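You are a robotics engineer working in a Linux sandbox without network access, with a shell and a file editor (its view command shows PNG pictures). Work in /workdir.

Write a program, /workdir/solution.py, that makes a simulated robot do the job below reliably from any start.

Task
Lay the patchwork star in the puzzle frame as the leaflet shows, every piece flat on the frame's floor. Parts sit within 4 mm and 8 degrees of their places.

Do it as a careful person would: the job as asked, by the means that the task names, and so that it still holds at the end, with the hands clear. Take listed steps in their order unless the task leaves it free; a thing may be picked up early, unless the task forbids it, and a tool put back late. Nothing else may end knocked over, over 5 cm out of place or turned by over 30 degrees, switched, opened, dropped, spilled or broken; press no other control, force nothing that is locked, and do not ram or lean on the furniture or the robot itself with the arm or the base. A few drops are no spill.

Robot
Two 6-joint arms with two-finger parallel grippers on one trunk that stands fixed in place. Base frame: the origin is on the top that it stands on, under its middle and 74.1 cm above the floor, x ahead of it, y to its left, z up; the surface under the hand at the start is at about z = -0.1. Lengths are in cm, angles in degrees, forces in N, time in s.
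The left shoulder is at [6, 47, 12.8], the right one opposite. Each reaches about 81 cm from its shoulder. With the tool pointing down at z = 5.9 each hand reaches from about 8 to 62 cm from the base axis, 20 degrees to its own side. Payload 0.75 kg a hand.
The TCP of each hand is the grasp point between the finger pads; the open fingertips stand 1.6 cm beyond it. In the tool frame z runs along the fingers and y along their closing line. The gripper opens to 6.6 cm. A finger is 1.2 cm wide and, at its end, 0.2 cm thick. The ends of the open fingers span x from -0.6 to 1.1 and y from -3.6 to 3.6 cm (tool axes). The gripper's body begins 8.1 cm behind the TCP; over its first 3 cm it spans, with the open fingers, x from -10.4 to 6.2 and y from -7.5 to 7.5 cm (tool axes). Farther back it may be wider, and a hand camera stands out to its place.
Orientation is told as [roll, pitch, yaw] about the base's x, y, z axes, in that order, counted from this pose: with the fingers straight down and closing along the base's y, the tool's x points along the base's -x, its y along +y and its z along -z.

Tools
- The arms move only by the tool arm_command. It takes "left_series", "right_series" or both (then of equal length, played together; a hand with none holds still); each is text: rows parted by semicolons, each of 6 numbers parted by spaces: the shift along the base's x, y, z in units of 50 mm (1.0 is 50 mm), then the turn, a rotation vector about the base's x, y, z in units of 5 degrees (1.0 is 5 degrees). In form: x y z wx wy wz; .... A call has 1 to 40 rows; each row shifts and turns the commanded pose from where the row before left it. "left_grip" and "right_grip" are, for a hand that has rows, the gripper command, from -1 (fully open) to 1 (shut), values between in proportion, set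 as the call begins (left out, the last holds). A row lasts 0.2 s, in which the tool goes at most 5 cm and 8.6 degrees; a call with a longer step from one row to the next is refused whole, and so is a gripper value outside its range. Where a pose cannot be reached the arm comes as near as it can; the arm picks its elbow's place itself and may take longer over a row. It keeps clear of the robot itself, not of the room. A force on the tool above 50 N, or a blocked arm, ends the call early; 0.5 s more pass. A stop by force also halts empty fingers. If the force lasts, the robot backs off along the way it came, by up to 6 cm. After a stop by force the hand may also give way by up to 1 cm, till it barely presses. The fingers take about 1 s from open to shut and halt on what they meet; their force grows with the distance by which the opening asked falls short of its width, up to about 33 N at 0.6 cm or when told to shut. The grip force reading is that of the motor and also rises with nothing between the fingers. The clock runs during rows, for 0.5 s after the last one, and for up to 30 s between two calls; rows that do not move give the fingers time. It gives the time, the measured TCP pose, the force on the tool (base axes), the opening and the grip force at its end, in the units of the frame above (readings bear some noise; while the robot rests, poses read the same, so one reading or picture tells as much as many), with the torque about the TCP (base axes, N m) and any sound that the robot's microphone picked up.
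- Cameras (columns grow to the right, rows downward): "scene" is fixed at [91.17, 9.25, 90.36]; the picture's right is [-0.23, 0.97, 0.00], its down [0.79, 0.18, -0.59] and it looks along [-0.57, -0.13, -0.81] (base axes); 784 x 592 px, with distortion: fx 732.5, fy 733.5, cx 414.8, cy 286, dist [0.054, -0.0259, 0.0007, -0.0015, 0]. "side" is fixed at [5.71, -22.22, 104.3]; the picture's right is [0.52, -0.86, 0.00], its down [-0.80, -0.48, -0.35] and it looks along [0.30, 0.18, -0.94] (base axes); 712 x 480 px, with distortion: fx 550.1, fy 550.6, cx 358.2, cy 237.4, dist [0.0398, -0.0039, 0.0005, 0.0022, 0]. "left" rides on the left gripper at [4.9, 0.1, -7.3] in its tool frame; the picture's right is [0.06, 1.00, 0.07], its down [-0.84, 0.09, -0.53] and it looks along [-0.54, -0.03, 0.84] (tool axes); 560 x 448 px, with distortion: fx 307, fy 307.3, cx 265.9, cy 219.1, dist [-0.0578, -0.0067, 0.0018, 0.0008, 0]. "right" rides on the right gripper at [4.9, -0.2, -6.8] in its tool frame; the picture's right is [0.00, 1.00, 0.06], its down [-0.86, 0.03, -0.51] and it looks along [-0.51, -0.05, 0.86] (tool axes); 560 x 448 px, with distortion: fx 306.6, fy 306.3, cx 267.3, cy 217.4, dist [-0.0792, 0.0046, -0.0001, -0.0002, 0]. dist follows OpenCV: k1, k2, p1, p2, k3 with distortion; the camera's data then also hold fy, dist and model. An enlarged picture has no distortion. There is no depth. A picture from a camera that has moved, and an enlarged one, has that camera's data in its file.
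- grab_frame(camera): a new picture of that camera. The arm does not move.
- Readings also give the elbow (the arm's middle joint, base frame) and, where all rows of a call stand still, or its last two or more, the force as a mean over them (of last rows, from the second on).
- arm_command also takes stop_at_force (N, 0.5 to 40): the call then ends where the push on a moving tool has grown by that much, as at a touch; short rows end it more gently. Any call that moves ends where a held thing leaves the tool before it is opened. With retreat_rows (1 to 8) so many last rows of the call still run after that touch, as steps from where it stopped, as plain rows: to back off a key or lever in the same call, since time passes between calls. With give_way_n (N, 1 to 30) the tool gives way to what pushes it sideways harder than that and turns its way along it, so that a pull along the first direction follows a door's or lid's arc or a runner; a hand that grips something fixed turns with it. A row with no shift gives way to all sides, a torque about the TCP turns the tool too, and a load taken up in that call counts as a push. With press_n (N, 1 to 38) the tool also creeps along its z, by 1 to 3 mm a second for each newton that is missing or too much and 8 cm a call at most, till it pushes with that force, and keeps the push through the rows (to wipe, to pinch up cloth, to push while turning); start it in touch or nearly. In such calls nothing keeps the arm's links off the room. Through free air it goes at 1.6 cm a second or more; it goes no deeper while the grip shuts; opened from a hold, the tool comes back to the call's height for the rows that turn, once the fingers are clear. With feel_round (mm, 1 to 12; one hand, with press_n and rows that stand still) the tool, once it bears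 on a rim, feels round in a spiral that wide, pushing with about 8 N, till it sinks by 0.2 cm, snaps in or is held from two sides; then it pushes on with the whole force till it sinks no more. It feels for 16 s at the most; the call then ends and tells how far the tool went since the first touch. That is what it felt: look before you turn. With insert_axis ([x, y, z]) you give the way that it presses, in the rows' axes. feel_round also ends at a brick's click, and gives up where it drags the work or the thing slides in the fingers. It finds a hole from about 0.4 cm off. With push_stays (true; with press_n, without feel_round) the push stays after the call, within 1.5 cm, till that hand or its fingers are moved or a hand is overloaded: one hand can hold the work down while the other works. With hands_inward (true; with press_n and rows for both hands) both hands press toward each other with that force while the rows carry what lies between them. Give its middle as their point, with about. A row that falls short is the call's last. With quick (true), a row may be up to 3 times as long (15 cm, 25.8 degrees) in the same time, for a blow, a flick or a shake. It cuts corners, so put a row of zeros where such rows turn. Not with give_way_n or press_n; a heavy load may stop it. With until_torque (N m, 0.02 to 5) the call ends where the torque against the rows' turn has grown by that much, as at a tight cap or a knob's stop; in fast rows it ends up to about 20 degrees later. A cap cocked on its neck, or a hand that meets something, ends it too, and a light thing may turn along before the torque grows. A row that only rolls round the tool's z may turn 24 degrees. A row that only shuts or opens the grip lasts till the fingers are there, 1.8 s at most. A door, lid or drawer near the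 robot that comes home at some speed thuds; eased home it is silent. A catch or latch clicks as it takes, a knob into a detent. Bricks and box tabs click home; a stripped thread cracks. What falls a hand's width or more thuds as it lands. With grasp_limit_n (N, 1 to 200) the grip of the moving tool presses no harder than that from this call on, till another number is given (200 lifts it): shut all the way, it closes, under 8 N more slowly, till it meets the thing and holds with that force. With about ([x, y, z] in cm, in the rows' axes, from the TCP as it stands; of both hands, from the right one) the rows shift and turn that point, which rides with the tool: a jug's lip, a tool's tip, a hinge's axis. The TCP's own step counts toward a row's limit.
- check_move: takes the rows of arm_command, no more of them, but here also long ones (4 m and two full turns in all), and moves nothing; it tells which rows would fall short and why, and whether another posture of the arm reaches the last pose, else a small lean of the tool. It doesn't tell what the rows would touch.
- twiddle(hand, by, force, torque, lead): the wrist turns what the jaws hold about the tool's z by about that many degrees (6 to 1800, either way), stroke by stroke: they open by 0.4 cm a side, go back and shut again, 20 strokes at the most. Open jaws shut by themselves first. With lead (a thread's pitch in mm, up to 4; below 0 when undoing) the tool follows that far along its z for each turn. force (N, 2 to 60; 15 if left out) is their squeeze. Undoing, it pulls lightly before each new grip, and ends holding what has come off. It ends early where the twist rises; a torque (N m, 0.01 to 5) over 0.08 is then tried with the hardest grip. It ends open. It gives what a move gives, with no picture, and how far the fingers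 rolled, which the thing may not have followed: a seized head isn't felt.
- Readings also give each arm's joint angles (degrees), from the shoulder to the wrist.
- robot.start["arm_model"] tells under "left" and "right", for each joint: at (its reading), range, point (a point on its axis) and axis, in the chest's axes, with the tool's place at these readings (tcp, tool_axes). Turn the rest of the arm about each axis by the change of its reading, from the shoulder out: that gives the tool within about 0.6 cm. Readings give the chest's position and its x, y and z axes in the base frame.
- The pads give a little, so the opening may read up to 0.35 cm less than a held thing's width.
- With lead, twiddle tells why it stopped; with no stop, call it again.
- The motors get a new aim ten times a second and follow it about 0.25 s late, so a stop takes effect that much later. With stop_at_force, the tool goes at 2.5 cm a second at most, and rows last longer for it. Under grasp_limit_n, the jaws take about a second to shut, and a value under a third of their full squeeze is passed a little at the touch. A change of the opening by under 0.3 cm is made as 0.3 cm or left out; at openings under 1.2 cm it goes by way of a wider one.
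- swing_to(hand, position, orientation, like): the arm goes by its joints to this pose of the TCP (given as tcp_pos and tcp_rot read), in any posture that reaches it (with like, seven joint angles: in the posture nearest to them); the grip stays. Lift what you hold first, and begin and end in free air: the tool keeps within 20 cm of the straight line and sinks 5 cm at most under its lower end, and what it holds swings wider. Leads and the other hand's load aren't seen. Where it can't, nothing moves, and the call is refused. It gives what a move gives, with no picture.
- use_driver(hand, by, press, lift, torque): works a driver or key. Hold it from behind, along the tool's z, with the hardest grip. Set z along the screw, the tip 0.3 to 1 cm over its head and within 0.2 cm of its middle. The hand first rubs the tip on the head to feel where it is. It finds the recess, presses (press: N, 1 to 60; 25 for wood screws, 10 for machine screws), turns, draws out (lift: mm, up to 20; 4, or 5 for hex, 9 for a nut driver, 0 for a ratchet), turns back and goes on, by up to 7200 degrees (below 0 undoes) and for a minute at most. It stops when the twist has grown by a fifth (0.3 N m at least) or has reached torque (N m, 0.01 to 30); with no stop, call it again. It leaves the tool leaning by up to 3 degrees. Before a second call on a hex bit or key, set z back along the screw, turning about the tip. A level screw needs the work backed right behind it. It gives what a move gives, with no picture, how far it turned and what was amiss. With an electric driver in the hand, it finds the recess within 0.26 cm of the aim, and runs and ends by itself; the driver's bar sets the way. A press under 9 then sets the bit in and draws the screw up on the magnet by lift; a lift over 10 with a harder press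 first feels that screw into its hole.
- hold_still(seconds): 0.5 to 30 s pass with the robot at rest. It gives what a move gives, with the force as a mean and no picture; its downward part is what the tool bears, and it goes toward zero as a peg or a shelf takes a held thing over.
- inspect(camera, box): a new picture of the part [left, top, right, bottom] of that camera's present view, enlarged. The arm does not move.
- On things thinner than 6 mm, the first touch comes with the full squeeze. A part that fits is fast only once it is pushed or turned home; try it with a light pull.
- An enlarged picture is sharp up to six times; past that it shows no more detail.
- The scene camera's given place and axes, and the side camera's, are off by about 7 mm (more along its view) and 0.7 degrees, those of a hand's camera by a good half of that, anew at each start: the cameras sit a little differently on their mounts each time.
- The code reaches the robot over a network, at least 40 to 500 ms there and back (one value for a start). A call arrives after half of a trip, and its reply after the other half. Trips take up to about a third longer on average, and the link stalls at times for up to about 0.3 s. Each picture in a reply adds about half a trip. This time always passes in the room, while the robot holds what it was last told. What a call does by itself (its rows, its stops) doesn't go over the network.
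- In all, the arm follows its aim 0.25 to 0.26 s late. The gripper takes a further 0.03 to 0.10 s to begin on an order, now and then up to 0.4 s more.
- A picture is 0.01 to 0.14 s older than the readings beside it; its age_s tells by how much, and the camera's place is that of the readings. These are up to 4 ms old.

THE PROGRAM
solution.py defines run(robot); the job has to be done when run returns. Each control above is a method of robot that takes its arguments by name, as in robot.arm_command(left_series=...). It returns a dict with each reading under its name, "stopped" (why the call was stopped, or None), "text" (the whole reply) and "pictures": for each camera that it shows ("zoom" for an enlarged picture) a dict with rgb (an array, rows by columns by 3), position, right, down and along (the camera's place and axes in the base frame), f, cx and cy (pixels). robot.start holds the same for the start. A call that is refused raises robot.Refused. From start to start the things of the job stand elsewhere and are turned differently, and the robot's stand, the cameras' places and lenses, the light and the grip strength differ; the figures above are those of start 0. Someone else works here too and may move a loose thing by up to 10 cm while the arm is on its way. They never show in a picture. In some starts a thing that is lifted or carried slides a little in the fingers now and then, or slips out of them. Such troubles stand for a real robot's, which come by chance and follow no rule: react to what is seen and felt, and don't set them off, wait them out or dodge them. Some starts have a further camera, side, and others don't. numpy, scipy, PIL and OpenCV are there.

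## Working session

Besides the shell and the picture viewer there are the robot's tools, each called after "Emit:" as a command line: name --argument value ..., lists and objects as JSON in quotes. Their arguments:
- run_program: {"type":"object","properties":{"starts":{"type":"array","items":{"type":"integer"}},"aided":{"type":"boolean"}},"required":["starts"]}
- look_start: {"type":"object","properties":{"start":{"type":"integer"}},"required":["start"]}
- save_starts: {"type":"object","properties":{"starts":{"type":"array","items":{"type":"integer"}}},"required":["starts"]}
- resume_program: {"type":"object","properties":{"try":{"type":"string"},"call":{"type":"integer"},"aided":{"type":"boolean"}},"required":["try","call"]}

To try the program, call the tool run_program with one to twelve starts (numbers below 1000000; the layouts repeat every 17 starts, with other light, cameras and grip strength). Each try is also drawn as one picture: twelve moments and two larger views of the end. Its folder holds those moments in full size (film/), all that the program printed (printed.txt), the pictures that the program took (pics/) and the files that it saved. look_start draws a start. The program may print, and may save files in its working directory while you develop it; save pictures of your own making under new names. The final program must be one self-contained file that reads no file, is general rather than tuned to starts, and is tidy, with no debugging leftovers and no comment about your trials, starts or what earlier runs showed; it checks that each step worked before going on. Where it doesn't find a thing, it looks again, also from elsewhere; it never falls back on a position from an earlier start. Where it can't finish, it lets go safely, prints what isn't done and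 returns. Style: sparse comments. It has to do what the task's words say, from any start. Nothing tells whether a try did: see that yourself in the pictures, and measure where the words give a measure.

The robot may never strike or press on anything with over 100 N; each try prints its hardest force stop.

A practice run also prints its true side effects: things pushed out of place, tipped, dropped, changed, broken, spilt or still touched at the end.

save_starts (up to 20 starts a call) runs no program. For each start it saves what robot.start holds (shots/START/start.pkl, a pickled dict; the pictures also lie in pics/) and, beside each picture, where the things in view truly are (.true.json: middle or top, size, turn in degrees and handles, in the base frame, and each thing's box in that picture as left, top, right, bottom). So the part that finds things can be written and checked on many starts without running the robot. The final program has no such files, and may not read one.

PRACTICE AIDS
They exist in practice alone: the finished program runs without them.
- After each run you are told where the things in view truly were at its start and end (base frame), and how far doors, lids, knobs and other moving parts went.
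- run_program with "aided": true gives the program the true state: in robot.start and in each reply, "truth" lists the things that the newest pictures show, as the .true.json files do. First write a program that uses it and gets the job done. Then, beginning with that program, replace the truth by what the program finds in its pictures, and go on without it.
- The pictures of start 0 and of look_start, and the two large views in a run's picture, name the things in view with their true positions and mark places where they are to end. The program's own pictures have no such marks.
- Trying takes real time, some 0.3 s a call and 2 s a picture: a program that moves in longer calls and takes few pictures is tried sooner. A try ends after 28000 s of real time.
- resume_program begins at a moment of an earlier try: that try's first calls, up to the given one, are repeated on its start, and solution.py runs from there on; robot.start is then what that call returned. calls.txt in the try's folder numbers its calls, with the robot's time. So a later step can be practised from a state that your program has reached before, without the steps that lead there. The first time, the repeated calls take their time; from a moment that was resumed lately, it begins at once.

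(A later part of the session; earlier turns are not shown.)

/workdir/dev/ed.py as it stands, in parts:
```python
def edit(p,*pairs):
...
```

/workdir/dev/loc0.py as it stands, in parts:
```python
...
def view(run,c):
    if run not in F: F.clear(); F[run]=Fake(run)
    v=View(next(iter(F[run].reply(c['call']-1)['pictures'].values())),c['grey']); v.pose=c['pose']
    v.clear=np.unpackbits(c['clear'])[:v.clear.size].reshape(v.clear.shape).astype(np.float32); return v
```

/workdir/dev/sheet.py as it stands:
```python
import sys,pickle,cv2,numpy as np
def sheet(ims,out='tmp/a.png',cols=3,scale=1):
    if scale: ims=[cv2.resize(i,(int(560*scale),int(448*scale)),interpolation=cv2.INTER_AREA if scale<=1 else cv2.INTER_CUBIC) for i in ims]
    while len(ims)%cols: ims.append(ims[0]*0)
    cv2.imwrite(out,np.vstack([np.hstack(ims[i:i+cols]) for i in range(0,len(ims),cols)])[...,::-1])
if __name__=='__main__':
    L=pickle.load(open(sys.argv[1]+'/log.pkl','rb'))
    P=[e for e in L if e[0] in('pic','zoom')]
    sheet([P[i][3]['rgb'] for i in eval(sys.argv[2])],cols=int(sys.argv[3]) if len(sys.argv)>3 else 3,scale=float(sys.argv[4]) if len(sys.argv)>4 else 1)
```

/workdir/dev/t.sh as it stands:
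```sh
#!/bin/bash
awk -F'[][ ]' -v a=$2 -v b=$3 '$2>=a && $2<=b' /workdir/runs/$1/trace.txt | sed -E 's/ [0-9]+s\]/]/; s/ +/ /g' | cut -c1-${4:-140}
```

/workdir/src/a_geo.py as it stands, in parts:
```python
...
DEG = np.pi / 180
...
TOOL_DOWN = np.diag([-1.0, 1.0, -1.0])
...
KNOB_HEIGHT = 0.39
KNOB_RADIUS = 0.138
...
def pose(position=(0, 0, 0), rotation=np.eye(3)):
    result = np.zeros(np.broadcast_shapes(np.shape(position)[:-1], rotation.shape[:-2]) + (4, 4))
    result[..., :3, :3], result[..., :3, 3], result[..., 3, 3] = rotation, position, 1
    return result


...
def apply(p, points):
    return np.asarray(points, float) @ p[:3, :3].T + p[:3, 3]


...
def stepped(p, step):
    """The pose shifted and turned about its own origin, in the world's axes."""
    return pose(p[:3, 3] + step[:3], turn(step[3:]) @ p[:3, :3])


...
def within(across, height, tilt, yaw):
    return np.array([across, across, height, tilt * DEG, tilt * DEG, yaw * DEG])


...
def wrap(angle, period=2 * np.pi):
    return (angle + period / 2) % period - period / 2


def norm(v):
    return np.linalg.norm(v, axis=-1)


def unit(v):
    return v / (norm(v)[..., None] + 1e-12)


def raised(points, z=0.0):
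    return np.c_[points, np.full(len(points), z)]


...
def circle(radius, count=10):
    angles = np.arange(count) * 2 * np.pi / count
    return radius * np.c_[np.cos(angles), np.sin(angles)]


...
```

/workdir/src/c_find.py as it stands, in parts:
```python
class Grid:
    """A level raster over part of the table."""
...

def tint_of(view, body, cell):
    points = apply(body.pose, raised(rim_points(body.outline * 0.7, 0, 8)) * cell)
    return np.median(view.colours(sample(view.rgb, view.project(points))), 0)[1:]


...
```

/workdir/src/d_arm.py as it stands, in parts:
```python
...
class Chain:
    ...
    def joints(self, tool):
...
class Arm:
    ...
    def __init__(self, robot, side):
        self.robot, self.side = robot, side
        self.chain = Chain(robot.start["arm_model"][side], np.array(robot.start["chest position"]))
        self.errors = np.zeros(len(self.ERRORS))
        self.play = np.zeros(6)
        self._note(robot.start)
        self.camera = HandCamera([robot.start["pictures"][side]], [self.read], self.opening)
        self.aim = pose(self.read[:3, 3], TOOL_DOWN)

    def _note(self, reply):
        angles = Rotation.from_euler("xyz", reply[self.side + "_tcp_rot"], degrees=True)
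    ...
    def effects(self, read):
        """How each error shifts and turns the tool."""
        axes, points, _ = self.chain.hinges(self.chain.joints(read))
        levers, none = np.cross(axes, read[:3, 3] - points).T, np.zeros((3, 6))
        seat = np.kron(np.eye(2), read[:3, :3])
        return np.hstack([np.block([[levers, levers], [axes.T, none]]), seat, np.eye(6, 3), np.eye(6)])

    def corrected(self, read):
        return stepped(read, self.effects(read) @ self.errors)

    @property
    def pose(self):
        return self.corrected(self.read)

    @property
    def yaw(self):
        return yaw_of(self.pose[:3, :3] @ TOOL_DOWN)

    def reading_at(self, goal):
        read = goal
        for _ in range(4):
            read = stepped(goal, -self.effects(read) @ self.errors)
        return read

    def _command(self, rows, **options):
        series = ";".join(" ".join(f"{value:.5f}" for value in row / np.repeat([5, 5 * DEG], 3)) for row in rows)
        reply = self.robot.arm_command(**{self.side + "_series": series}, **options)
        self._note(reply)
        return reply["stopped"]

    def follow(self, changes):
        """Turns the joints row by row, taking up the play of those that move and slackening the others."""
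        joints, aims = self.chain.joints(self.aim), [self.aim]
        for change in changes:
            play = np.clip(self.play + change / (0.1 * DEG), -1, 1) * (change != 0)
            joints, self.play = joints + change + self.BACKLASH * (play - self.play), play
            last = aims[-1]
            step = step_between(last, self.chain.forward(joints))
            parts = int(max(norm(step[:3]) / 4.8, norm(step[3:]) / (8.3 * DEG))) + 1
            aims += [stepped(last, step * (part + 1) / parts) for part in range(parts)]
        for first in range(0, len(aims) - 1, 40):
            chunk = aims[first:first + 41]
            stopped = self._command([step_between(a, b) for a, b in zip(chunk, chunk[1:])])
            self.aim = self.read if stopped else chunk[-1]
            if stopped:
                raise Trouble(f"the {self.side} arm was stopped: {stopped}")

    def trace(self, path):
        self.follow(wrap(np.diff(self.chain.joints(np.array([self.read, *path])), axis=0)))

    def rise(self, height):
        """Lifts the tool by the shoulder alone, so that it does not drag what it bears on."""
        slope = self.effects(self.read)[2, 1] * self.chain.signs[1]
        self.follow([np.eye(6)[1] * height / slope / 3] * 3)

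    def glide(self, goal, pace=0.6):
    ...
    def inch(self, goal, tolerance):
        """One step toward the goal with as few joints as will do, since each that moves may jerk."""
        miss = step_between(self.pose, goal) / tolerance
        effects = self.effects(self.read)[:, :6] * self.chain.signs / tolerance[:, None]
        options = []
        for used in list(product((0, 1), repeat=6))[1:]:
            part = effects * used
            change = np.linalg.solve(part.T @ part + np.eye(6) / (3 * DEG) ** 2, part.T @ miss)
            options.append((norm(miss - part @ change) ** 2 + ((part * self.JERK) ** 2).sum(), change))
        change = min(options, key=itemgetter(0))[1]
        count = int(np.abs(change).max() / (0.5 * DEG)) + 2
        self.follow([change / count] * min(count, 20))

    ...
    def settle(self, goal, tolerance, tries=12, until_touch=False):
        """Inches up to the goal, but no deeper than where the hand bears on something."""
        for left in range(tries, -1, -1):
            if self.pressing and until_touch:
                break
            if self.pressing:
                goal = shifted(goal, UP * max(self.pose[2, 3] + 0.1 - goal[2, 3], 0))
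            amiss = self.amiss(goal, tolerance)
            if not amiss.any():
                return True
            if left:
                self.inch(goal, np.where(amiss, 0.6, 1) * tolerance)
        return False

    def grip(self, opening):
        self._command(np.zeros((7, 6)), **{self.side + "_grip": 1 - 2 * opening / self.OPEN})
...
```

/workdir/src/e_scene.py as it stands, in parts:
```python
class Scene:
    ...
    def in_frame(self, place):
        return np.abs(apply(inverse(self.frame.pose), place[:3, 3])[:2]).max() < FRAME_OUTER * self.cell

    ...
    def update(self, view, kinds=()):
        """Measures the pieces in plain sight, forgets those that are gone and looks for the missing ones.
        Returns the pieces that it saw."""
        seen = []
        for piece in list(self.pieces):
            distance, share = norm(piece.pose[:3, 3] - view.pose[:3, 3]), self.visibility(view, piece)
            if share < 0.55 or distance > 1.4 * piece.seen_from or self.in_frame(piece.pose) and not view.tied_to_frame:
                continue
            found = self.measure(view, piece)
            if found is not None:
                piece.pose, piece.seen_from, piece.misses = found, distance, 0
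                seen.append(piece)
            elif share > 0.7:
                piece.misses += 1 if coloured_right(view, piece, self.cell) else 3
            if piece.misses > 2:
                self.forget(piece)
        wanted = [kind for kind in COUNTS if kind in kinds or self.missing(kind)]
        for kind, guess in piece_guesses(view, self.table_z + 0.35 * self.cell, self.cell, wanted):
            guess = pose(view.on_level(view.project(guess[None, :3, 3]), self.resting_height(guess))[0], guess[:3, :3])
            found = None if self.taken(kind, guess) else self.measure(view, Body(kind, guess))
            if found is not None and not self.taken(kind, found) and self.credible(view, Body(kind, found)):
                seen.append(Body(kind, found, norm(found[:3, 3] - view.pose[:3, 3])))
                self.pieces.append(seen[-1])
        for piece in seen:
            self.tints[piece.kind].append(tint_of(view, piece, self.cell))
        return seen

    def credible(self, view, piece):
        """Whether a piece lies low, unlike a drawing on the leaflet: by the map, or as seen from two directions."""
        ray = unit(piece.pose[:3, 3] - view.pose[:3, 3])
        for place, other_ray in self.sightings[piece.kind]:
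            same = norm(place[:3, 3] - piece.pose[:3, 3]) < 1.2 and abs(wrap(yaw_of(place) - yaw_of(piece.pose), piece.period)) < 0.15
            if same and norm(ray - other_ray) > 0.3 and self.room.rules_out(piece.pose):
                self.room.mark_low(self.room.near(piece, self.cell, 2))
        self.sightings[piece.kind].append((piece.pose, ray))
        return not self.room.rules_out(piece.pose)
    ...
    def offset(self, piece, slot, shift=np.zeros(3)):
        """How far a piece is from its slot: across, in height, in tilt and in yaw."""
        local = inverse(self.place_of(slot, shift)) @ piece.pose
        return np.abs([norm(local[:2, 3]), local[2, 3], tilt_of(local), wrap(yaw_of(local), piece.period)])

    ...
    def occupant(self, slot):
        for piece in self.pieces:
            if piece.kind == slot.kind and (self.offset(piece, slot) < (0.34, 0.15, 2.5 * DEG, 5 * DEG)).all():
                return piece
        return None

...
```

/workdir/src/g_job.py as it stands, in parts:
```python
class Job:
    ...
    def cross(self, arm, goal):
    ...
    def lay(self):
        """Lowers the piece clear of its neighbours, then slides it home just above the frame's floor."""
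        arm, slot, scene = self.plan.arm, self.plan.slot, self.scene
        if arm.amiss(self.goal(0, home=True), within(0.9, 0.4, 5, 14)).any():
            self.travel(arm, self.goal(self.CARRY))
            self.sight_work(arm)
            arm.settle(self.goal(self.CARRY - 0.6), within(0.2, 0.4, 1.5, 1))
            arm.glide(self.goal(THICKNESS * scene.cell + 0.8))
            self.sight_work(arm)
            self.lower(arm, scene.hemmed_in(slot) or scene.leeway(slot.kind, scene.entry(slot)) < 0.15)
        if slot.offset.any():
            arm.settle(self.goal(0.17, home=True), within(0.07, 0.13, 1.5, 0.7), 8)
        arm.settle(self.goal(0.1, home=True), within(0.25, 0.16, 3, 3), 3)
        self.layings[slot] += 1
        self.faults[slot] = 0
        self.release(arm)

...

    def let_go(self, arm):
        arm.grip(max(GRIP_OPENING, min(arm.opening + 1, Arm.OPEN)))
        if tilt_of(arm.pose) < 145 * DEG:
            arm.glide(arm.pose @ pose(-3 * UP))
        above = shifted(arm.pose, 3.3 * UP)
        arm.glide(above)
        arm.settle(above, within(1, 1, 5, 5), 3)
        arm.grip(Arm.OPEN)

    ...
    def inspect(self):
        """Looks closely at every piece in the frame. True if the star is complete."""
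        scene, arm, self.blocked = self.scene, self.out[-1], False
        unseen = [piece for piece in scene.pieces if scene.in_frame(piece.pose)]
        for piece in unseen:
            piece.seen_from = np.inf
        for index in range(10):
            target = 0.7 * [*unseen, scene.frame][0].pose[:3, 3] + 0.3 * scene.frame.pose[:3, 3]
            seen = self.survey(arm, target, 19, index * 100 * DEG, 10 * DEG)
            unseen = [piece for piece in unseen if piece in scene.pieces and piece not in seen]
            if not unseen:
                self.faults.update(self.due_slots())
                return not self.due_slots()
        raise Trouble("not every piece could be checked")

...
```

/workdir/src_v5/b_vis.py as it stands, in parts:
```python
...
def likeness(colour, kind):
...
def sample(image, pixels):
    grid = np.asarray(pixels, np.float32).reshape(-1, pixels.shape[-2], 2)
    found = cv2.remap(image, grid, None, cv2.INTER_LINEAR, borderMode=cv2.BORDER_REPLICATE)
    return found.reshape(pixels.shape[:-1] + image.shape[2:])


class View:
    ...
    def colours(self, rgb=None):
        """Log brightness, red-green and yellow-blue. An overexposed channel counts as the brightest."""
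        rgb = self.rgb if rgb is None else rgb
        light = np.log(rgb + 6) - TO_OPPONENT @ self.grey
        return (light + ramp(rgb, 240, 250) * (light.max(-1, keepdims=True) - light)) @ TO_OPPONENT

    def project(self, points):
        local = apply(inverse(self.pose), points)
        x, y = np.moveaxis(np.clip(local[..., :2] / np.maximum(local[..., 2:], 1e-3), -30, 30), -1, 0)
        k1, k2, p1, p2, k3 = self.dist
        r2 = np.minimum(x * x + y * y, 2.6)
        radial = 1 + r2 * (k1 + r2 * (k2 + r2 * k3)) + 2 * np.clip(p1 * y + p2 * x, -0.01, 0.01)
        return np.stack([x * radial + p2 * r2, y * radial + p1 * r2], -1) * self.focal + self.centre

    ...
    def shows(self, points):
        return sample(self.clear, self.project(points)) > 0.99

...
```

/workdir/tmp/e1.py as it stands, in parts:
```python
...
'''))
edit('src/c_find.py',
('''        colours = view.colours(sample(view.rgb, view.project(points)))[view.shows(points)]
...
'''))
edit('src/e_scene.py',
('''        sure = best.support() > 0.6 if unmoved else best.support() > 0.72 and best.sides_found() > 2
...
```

```bash
cd /workdir/dev; sed -n '/^class Body/,/def loops/p' ../src/a_geo.py; cat > e_.py <<'E'
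from ed import edit
edit('src/d_arm.py',
('''        self.aim = pose(self.read[:3, 3], TOOL_DOWN)
''','''        self.aim = pose(self.read[:3, 3], TOOL_DOWN)
        self.free_lag = self.lag
'''),
('''    def reading_at(self, goal):''','''    @property
    def lag(self):
        """How far the joints trail their command, beyond their play."""
        return wrap(self.chain.joints(self.aim) - self.chain.joints(self.read)) - self.BACKLASH * self.play

    @property
    def jacobian(self):
        return self.effects(self.read)[:, :6] * self.chain.signs

    @property
    def preload(self):
        """How far the tool would spring if nothing held it back."""
        return self.jacobian[:3] @ (self.lag - self.free_lag)

    def reading_at(self, goal):'''),
('''    def follow(self, changes):''','''    def follow(self, changes, slack=False):'''),
('''-1, 1) * (change != 0)''','''-1, 1) * (change != 0) * (not slack)'''),
('''            if stopped:
''','''            if stopped:
                self.free_lag = self.lag
'''),
('''[self.read, *path])), axis=0)))
''','''[self.read, *path])), axis=0)))
        self.free_lag = self.lag

    def relax(self):
        if norm(self.preload) > 0.3:
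            self.follow([self.free_lag - self.lag], slack=True)
'''),
('''        slope = self.effects(self.read)[2, 1] * self.chain.signs[1]
        self.follow([np.eye(6)[1] * height / slope / 3] * 3)
''','''        self.follow([np.eye(6)[1] * (height - min(self.preload[2], 0)) / self.jacobian[2, 1] / 3] * 3)
'''),
('''self.effects(self.read)[:, :6] * self.chain.signs / tolerance''','''self.jacobian / tolerance'''),
('''        """Inches up to the goal, but no deeper than where the hand bears on something."""''',
'''        """Inches up to the goal, but no deeper or farther than where the hand bears on something."""'''),
('''                return True
            if left:
''','''                return True
            if norm(self.preload[:2]) > 0.8:
                self.relax()
                break
            if left:
'''))
edit('src/c_find.py',
('''def tint_of(''','''def knob_axis(view, body, cell):
    """The direction of a piece's knob, from where the picture shows the rim of its top."""
    axes = raised(Grid((-0.33, -0.33), (0.34, 0.34), 0.015).points.reshape(-1, 2), 1)
    rings = np.array([raised(circle(KNOB_RADIUS * scale, 24)) for scale in (0.7, 0.88, 1.12)])
    points = apply(body.pose, (axes[:, None] * KNOB_HEIGHT + rings[:, None]) * cell)
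    top, inner, outer = view.colours(sample(view.rgb, view.project(points)))
    evenness = 0.2 * likeness(top, "knob") + 0.15 * top[..., 0] - norm(top - top.mean(1, keepdims=True))
    best = (np.sqrt(norm(inner - outer)) + evenness).mean(1).argmax()
    return body.pose[:3, :3] @ unit(axes[best]) if view.shows(points[-1, [best, len(axes) // 2]]).all() else body.axis


def tint_of('''))
edit('src/e_scene.py',
('''            self.tints[piece.kind].append(tint_of(view, piece, self.cell))
        return seen
''','''            self.tints[piece.kind].append(tint_of(view, piece, self.cell))
            if self.in_frame(piece.pose):
                self.gauge_lean(view, piece)
        return seen

    def gauge_lean(self, view, piece):
        """Tilts a piece whose knob keeps leaning; its outline alone hardly shows that."""
        piece.axis = unit(piece.axis + knob_axis(view, piece, self.cell))
        if piece.axis[2] < np.cos(4.2 * DEG):
            piece.pose = stepped(piece.pose, np.r_[0, 0, 0, np.cross(piece.pose[:3, 2], piece.axis)])
'''),
('''            if piece.kind == slot.kind and (self.offset(piece, slot) < (0.34, 0.15, 2.5 * DEG, 5 * DEG)).all():
''','''            across, height, tilt, yaw = self.offset(piece, slot)
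            if piece.kind == slot.kind and across + yaw < 0.34 and height < 0.15 and tilt < 2.5 * DEG and yaw < 5 * DEG:
'''))
edit('src/g_job.py',
('''within(0.9, 0.4, 5, 14)''','''within(0.9, 0.4, 3.5, 14)'''),
('''    def let_go(self, arm):
''','''    def let_go(self, arm):
        arm.relax()
'''),
('''        """Looks closely at every piece in the frame. True''','''        """Looks closely at every piece in the frame, twice. True'''),
('''        unseen = [piece for piece in scene.pieces if scene.in_frame(piece.pose)]
''','''        unseen = {piece: 2 for piece in scene.pieces if scene.in_frame(piece.pose)}
'''),
('''        for index in range(10):
            target''','''        for index in range(16):
            target'''),
('''            unseen = [piece for piece in unseen if piece in scene.pieces and piece not in seen]
''','''            unseen = Counter({piece: unseen[piece] for piece in unseen if piece in scene.pieces}) - Counter(seen)
'''))
E
python e_.py; grep -n "^def stepped" -A4 ../src/a_geo.py
```

```text
class Body:
    """A piece or the frame; its pose is that of the middle of its top face."""

    def __init__(self, kind, place, seen_from=np.inf):
        self.kind = kind
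        self.pose = place
        self.seen_from = seen_from
        self.misses = 0
        self.outline = OUTLINES[kind]
        self.period = np.pi / 2 if len(self.outline) == 4 else 2 * np.pi

    def loops(self):
70:def stepped(p, step):
71-    """The pose shifted and turned about its own origin, in the world's axes."""
72-    return pose(p[:3, 3] + step[:3], turn(step[3:]) @ p[:3, :3])
73-
74-
```

```bash
cd /workdir; grep -n "axis" src/a_geo.py | head; grep -c "preload\|free_lag" src/d_arm.py; grep -n "gauge_lean\|knob_axis" src/*.py; sed -n '/def inspect/,/def recover/p' src/g_job.py
```

```text
42:def about(axis, angle):
43:    cross = np.cross(np.eye(3), np.eye(3)["xyz".index(axis)])
100:    return np.linalg.norm(v, axis=-1)
9
src/c_find.py:85:def knob_axis(view, body, cell):
src/e_scene.py:147:                self.gauge_lean(view, piece)
src/e_scene.py:150:    def gauge_lean(self, view, piece):
src/e_scene.py:152:        piece.axis = unit(piece.axis + knob_axis(view, piece, self.cell))
    def inspect(self):
        """Looks closely at every piece in the frame, twice. True if the star is complete."""
        scene, arm, self.blocked = self.scene, self.out[-1], False
        unseen = {piece: 2 for piece in scene.pieces if scene.in_frame(piece.pose)}
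        for piece in unseen:
            piece.seen_from = np.inf
        for index in range(16):
            target = 0.7 * [*unseen, scene.frame][0].pose[:3, 3] + 0.3 * scene.frame.pose[:3, 3]
            seen = self.survey(arm, target, 19, index * 100 * DEG, 10 * DEG)
            unseen = Counter({piece: unseen[piece] for piece in unseen if piece in scene.pieces}) - Counter(seen)
            if not unseen:
                self.faults.update(self.due_slots())
                return not self.due_slots()
        raise Trouble("not every piece could be checked")

    def recover(self, in_a_row):
```

```bash
cd /workdir; for d in runs/019* runs/025* runs/026*; do grep -E -A2 "GONE" $d/trace.txt | grep -E "GONE|NEW|SEARCH" | head -4 | sed 's/ [0-9]*s\]/]/; s/  */ /g; s/ y[-0-9]* t[0-9.]*//' | tr '\n' ' ' | sed "s#^#$(basename $d | cut -c2-3,10-) #; s#\$#\n#"; done | cut -c1-200
```

```text
1929 [75] GONE green (44.86 -48.57 0.50) [75] NEW green (43.20 -43.50 0.49) 
1931 [345] GONE white (19.96 -5.05 0.70) 
1933 [73] GONE green (12.26 16.69 0.71) 
1935 [301] GONE white (34.53 -21.12 0.81) [301] NEW white (27.56 -19.75 0.84) 
2540 [142] GONE green (38.90 16.57 0.39) 
2543 [376] GONE white (25.99 -33.00 1.15) 
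2544 [142] GONE green (43.25 33.72 1.51) [142] NEW green (38.30 30.84 1.46) 
2548 [330] GONE white (35.14 -35.33 0.99) 
2629 [377] GONE white (37.38 -45.65 0.45) [951] GONE blue (35.94 -13.67 2.04) [951] SEARCH blue [ 35.94 -13.67 2.04] 
2639 [944] GONE red (31.85 -9.92 1.88) [1182] GONE blue (38.16 -10.25 1.86) [1182] SEARCH blue [ 38.16 -10.25 1.86] 
2641 [253] GONE white (26.34 -16.70 0.48) 
```

```bash
cd /workdir; grep -E "FAULT|BLOCKED|TROUBLE|INSPECT|SEARCH|GONE|NEW|LOCATE" runs/026_start29/trace.txt | cut -c1-140; dev/t.sh 026_start29 940 960 150; for s in 22 36 41; do grep -E "FAULT|BLOCKED|TROUBLE|INSPECT|SEARCH|CRED" runs/026_start$s/trace.txt | cut -c1-100; done
```

```text
[369 732s] TROUBLE the piece is not where it was
[377 757s]   NEW white (44.43 -47.35 0.37 y159 t0.3)
[377 757s]   GONE white (37.38 -45.65 0.45 y162 t0.1)
[523 1000s] BLOCKED [ 0.   0.1  0.2 -0.  -0.1  0.1]
[581 1105s] FAULT mislaid 11 [ 1.  -3.9  0.   0.   0.  -1.9]
[790 1511s] FAULT mislaid 15 [-3.5 -3.9  0.  -0.  -0.   1.5]
[822 1659s] TROUBLE no piece shows clearly enough to be taken
[910 1882s] BLOCKED [-0.7 -1.6 -0.1 -0.2  0.4 -0.1]
[920 1892s] BLOCKED [-0.2 -0.2 -0.1  0.   0.1  0. ]
[951 1937s]   GONE blue (35.94 -13.67 2.04 y-106 t2.5)
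[951 1937s] INSPECT False [1.3, 1.2, 1.3, 0.5, 0.8, 1.5, 1.0, 1.9, 2.6, 0.6, 2.2, 1.4, 0.9, None, 1.6, 1.4, 0.8]
[951 1937s] SEARCH blue [ 35.94 -13.67   2.04]
[953 1941s]   NEW blue (35.97 -13.56 1.19 y-106 t0.0)
[960 1964s] INSPECT True [1.2, 1.2, 1.3, 0.4, 0.8, 1.6, 0.9, 1.9, 2.6, 0.6, 2.1, 1.5, 0.9, 0.3, 1.5, 1.5, 0.9]
[940] inhand all 1.00 [-0.3 -0. -0. -0. -1.1 1.1] knob [-1.6 0.3 -0.5] axis [ 3.6 -0.4]
[940] frame r True sup 1.00 n18 sides 2 all 1.00 n279 [-0.1 0.2 -0.2 -0. 0.1 -0. ] cell 4.202 (40.27 -8.90 1.00 y74 t0.0)
[940] settle True 0 [ 0.5 0.4 -0.3 1.4 0.4 1.1] [-1.1, -2.6, 1.4]
[942] settle True 0 [ 0.4 0.1 3.8 0.3 -0.4 0.1] [0.7, 0.2, -1.4]
[945] frame r True sup 0.98 n101 sides 3 all 0.97 n699 [ 0.1 0.1 0.5 -0. -0.1 0.1] cell 4.202 (40.27 -8.93 1.00 y74 t0.0)
[945] LAID yellow moved [ 0.2 -0.3 -1.2 1.4 0.3 0.2] off [0.88 0.1 0.03 0.74] from aim 0.9 clear -83.1 open 0 known 17 vs truth [-0.15 0.19 -0.05] 0.3
[947] frame r True sup 1.00 n89 sides 3 all 0.97 n579 [-0.4 0. -0. -0.1 0. -0.1] cell 4.202 (40.28 -8.92 1.00 y74 t0.0)
[949] frame r True sup 1.00 n140 sides 4 all 0.97 n680 [ 0.3 0.3 -0. 0. 0. 0. ] cell 4.202 (40.30 -8.93 1.00 y74 t0.0)
[951] frame r True sup 1.00 n143 sides 4 all 0.97 n671 [-0. -0.4 0.1 0.1 -0. 0. ] cell 4.202 (40.30 -8.93 1.00 y74 t0.0)
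[951] GONE blue (35.94 -13.67 2.04 y-106 t2.5)
[951] INSPECT False [1.3, 1.2, 1.3, 0.5, 0.8, 1.5, 1.0, 1.9, 2.6, 0.6, 2.2, 1.4, 0.9, None, 1.6, 1.4, 0.8]
[951] SEARCH blue [ 35.94 -13.67 2.04]
[953] frame r True sup 1.00 n104 sides 4 all 0.96 n567 [-0.2 0.1 0.2 -0. 0. 0. ] cell 4.202 (40.30 -8.92 1.00 y74 t0.0)
[953] NEW blue (35.97 -13.56 1.19 y-106 t0.0)
[956] frame r True sup 1.00 n89 sides 3 all 0.99 n594 [ 0.1 -0. -0.2 -0.1 0.1 -0.1] cell 4.201 (40.30 -8.92 1.00 y74 t0.0)
[958] frame r True sup 1.00 n141 sides 4 all 0.98 n680 [ 0.1 0.3 0.2 0.1 -0. 0. ] cell 4.201 (40.30 -8.93 1.00 y74 t0.0)
[960] frame r True sup 1.00 n144 sides 5 all 0.97 n697 [ 0. -0.2 -0.3 -0. -0. -0. ] cell 4.201 (40.30 -8.93 1.00 y74 t0.0)
[960] INSPECT True [1.2, 1.2, 1.3, 0.4, 0.8, 1.6, 0.9, 1.9, 2.6, 0.6, 2.1, 1.5, 0.9, 0.3, 1.5, 1.5, 0.9]
[542 1117s] FAULT mislaid 11 [-2.1 -1.7  0.1 -0.  -0.  -0.5]
[666 1350s] FAULT mislaid 13 [ 6.  -1.7 -0.  -0.  -0.   0.3]
[751 1525s] BLOCKED [ 0.6  0.1  0.7  0.  -0.2 -0. ]
[761 1537s] BLOCKED [-0.1 -0.9  0.3 -0.3  0.1 -0. ]
[771 1548s] BLOCKED [-0.2 -1.2 -2.2 -0.4  0.2 -0.1]
[773 1550s] TROUBLE the piece does not go down into its place
[793 1594s] INSPECT False [1.2, 1.5, 1.3, 1.3, 1.1, 1.0, 1.0, 1.1, 1.6, 1.6, 1.4, 1.8, 1.4, 2.4, 1.3
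[848 1703s] INSPECT True [1.2, 1.6, 1.3, 1.3, 1.1, 1.0, 1.0, 1.2, 1.7, 1.6, 2.1, 1.9, 1.4, 2.0, 1.3,
[463 873s] FAULT mislaid 10 [-3.   5.1 -0.   0.  -0.  -0.3]
[681 1274s] FAULT mislaid 15 [-5.   2.   0.  -0.  -0.   0.1]
[711 1326s] BLOCKED [ 0.  -0.3  0.4  0.  -0.1  0. ]
[730 1348s] BLOCKED [-0.1 -0.1 -0.1 -0.2  0.1  0. ]
[739 1359s] BLOCKED [-0.3 -0.   0.2 -0.1  0.1  0.1]
[742 1364s] TROUBLE the piece does not go down into its place
[766 1415s] INSPECT False [1.8, 1.3, 1.7, 1.5, 2.0, 1.7, 1.2, 2.9, 1.9, 1.4, 1.7, 1.8, 1.3, 1.6, 1.7
[839 1564s] INSPECT True [1.3, 2.1, 1.7, 1.1, 2.0, 1.6, 1.2, 1.1, 2.2, 1.6, 1.8, 2.3, 1.9, 1.7, 2.1,
[208 516s] TROUBLE the piece is not where it was
[250 604s] FAULT mislaid 5 [ 3.4  0.1  0.  -0.  -0.  -0.4]
[653 1473s] FAULT mislaid 15 [-5.9  1.5 -0.   0.  -0.   1.6]
[721 1620s] BLOCKED [-0.  -0.4  0.1 -0.1 -0.   0. ]
[744 1656s] BLOCKED [ 0.4 -0.4 -0.2 -0.1  0.3 -0.2]
[763 1682s] BLOCKED [-0.4 -1.2  0.3 -0.5  0.1 -0.1]
[766 1686s] TROUBLE the piece does not go down into its place
[787 1743s] INSPECT False [1.2, 1.9, 1.4, 1.0, 1.4, 1.5, 0.5, 1.0, 2.0, 1.0, 1.4, 2.1, 1.3, 1.5, 1.5
[877 1959s] INSPECT True [1.3, 1.9, 1.3, 1.3, 1.5, 1.6, 0.9, 1.7, 2.1, 1.2, 0.8, 2.1, 1.3, 1.6, 1.4,
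```

```bash
cd /workdir/dev; rm -f ../tmp/a.png; python belief.py 026_start29 37 -13 5 945 947 949 951 953 955
```

```text
(no output)
```

View /workdir/tmp/a.png

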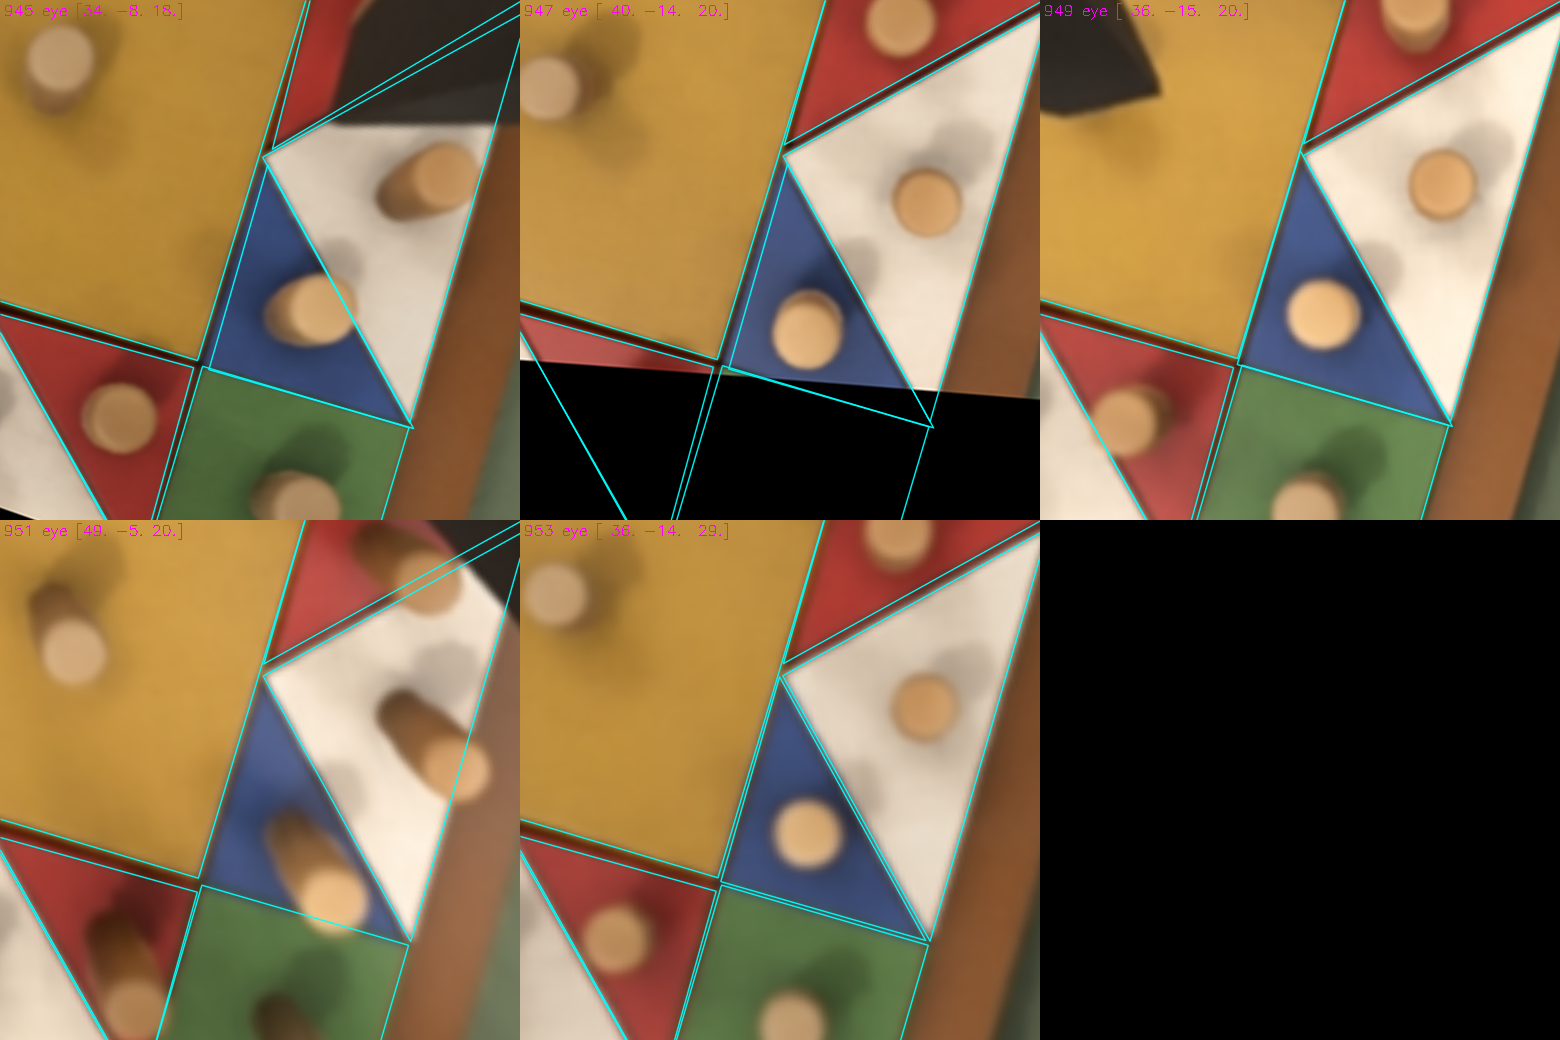

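```bash
cd /workdir && ls && wc -l src/*.py && cat src/a_geo.py
```

```text
dev
pics
runs
shots
solution.py
src
src_v1
src_v2
src_v3
src_v4
src_v5
start0
tmp
  194 src/a_geo.py
  236 src/b_vis.py
  257 src/c_find.py
  306 src/d_arm.py
  251 src/e_scene.py
  201 src/f_plan.py
  408 src/g_job.py
 1853 total
"""Lays the patchwork star in its frame, guided by the hand cameras. Lengths in cm, angles in radians."""
from collections import Counter, defaultdict, deque, namedtuple
from contextlib import suppress
from copy import copy
from itertools import product
from operator import itemgetter

import cv2
import numpy as np
from scipy import ndimage
from scipy.optimize import linear_sum_assignment
from scipy.spatial.transform import Rotation

DEG = np.pi / 180
UP = np.array([0.0, 0.0, 1.0])
TOOL_DOWN = np.diag([-1.0, 1.0, -1.0])

# The puzzle's proportions, in cells of its 4 x 4 grid.
INSET = 0.0073
THICKNESS = 0.215
KNOB_HEIGHT = 0.39
KNOB_RADIUS = 0.138
FRAME_OUTER = 2.411
FRAME_INNER = 2.02
FRAME_HEIGHT = 0.489
FRAME_DEPTH = 0.156
COUNTS = {"yellow": 1, "green": 4, "red": 4, "blue": 4, "white": 4}


class Trouble(Exception):
    """A step did not work."""


def turn(vector):
    return cv2.Rodrigues(np.asarray(vector, float))[0]


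def turn_of(matrix):
    return Rotation.from_matrix(matrix[:3, :3]).as_rotvec()


def about(axis, angle):
    cross = np.cross(np.eye(3), np.eye(3)["xyz".index(axis)])
    angle = np.asarray(angle)[..., None, None]
    return np.eye(3) + np.sin(angle) * cross + (1 - np.cos(angle)) * (cross @ cross)


def pose(position=(0, 0, 0), rotation=np.eye(3)):
    result = np.zeros(np.broadcast_shapes(np.shape(position)[:-1], rotation.shape[:-2]) + (4, 4))
    result[..., :3, :3], result[..., :3, 3], result[..., 3, 3] = rotation, position, 1
    return result


def flat(x, y, z, yaw):
    return pose((x, y, z), turn(UP * yaw))


def inverse(p):
    return pose(-p[:3, :3].T @ p[:3, 3], p[:3, :3].T)


def apply(p, points):
    return np.asarray(points, float) @ p[:3, :3].T + p[:3, 3]


def shifted(p, shift):
    return pose(p[..., :3, 3] + shift, p[..., :3, :3])


def stepped(p, step):
    """The pose shifted and turned about its own origin, in the world's axes."""
    return pose(p[:3, 3] + step[:3], turn(step[3:]) @ p[:3, :3])


def step_between(a, b):
    return np.r_[b[:3, 3] - a[:3, 3], turn_of(b @ inverse(a))]


def nudge(step):
    return pose(step[:3], turn(step[3:]))


def within(across, height, tilt, yaw):
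    return np.array([across, across, height, tilt * DEG, tilt * DEG, yaw * DEG])


def yaw_of(p):
    return np.arctan2(p[1, 0] - p[0, 1], p[0, 0] + p[1, 1])


def tilt_of(p):
    return np.arccos(np.clip(p[2, 2], -1, 1))


def wrap(angle, period=2 * np.pi):
    return (angle + period / 2) % period - period / 2


def norm(v):
    return np.linalg.norm(v, axis=-1)


def unit(v):
    return v / (norm(v)[..., None] + 1e-12)


def raised(points, z=0.0):
    return np.c_[points, np.full(len(points), z)]


def square(half):
    return half * np.array([[-1.0, -1], [1, -1], [1, 1], [-1, 1]])


def triangle(leg):
    return (leg - INSET * (2 + 2 ** 0.5)) * np.array([[-1.0, -1], [2, -1], [-1, 2]]) / 3


def circle(radius, count=10):
    angles = np.arange(count) * 2 * np.pi / count
    return radius * np.c_[np.cos(angles), np.sin(angles)]


def sides(polygon):
    """Outward normals and offsets of an anticlockwise convex polygon."""
    normals = unit(np.roll(polygon, -1, -2) - polygon) @ np.array([[0.0, -1], [1, 0]])
    return normals, (normals * polygon).sum(-1)


def rim_points(polygon, offset, count, trim=0.0):
    """Points along each side of a polygon, set outward by the offset."""
    shares = np.linspace(trim, 1 - trim, count)[:, None, None]
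    return (polygon + shares * (np.roll(polygon, -1, 0) - polygon) + offset * sides(polygon)[0]).reshape(-1, 2)


def gap_between(a, b):
    """Widest separation of two convex polygons across one of their sides; negative if they overlap."""
    pairs = (a, *sides(b)), (b, *sides(a))
    return np.maximum(*[((q @ np.swapaxes(n, -1, -2)).min(-2) - d).max(-1) for q, n, d in pairs])


OUTLINES = {"green": square(0.5 - INSET), "white": triangle(2 ** 0.5), "red": triangle(1),
            "blue": triangle(1), "yellow": square(1 - INSET), "frame": square(FRAME_OUTER)}
WALLS = [np.array([[-FRAME_OUTER, FRAME_INNER], [FRAME_OUTER, FRAME_INNER], [FRAME_OUTER, FRAME_OUTER],
                   [-FRAME_OUTER, FRAME_OUTER]]) @ turn(UP * k * np.pi / 2)[:2, :2].T for k in range(4)]


class Body:
    """A piece or the frame; its pose is that of the middle of its top face."""

    def __init__(self, kind, place, seen_from=np.inf):
        self.kind = kind
        self.pose = place
        self.seen_from = seen_from
        self.misses = 0
        self.outline = OUTLINES[kind]
        self.period = np.pi / 2 if len(self.outline) == 4 else 2 * np.pi

    def loops(self):
        return [self.outline, square(FRAME_INNER)[::-1]] if self.kind == "frame" else [self.outline]

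    def prisms(self):
        if self.kind == "frame":
            return [(wall, -FRAME_HEIGHT, 0) for wall in WALLS]
        return [(self.outline, -THICKNESS, 0), (circle(KNOB_RADIUS * 1.05), 0, KNOB_HEIGHT)]

    def footprint(self, cell):
        return apply(self.pose, raised(self.outline) * cell)[:, :2]


class Slot:
    """A piece's place in the frame, in cells. Pieces are laid a little outward to leave room for the last one."""

    # Role: place, yaw, outward shift, and the offset at which the piece is lowered before it slides home.
    ROLES = {"corner": ((1.5, 1.5), 0, (0.033, 0.033), (-0.12, -0.12)),
             "side": ((0, 5 / 3), 45, (0, 0.035), (0, -0.12)),
             "left": ((-2 / 3, 4 / 3), 0, (-0.018, 0.043), (0.06, -0.15)),
             "right": ((2 / 3, 4 / 3), 90, (0.018, 0.043), (-0.06, -0.15)),
             "middle": ((0, 0), 0, (0, 0), (0, 0))}

    def __init__(self, kind, role, quarter):
        place, yaw, outward, offset = self.ROLES[role]
        turned = flat(0, 0, 0, quarter * np.pi / 2)
        self.kind = kind
        self.place = turned @ flat(*place, THICKNESS - FRAME_DEPTH, yaw * DEG)
        self.outward, self.offset = apply(turned, raised([outward, offset]))


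def star(left, right):
    """The slots in the leaflet's order, given the colours left and right of the topmost large triangle."""
    steps = zip(("green", "white", left, right, "yellow"), Slot.ROLES)
    return [Slot(kind, role, quarter) for kind, role in steps for quarter in range(COUNTS[kind])]
```

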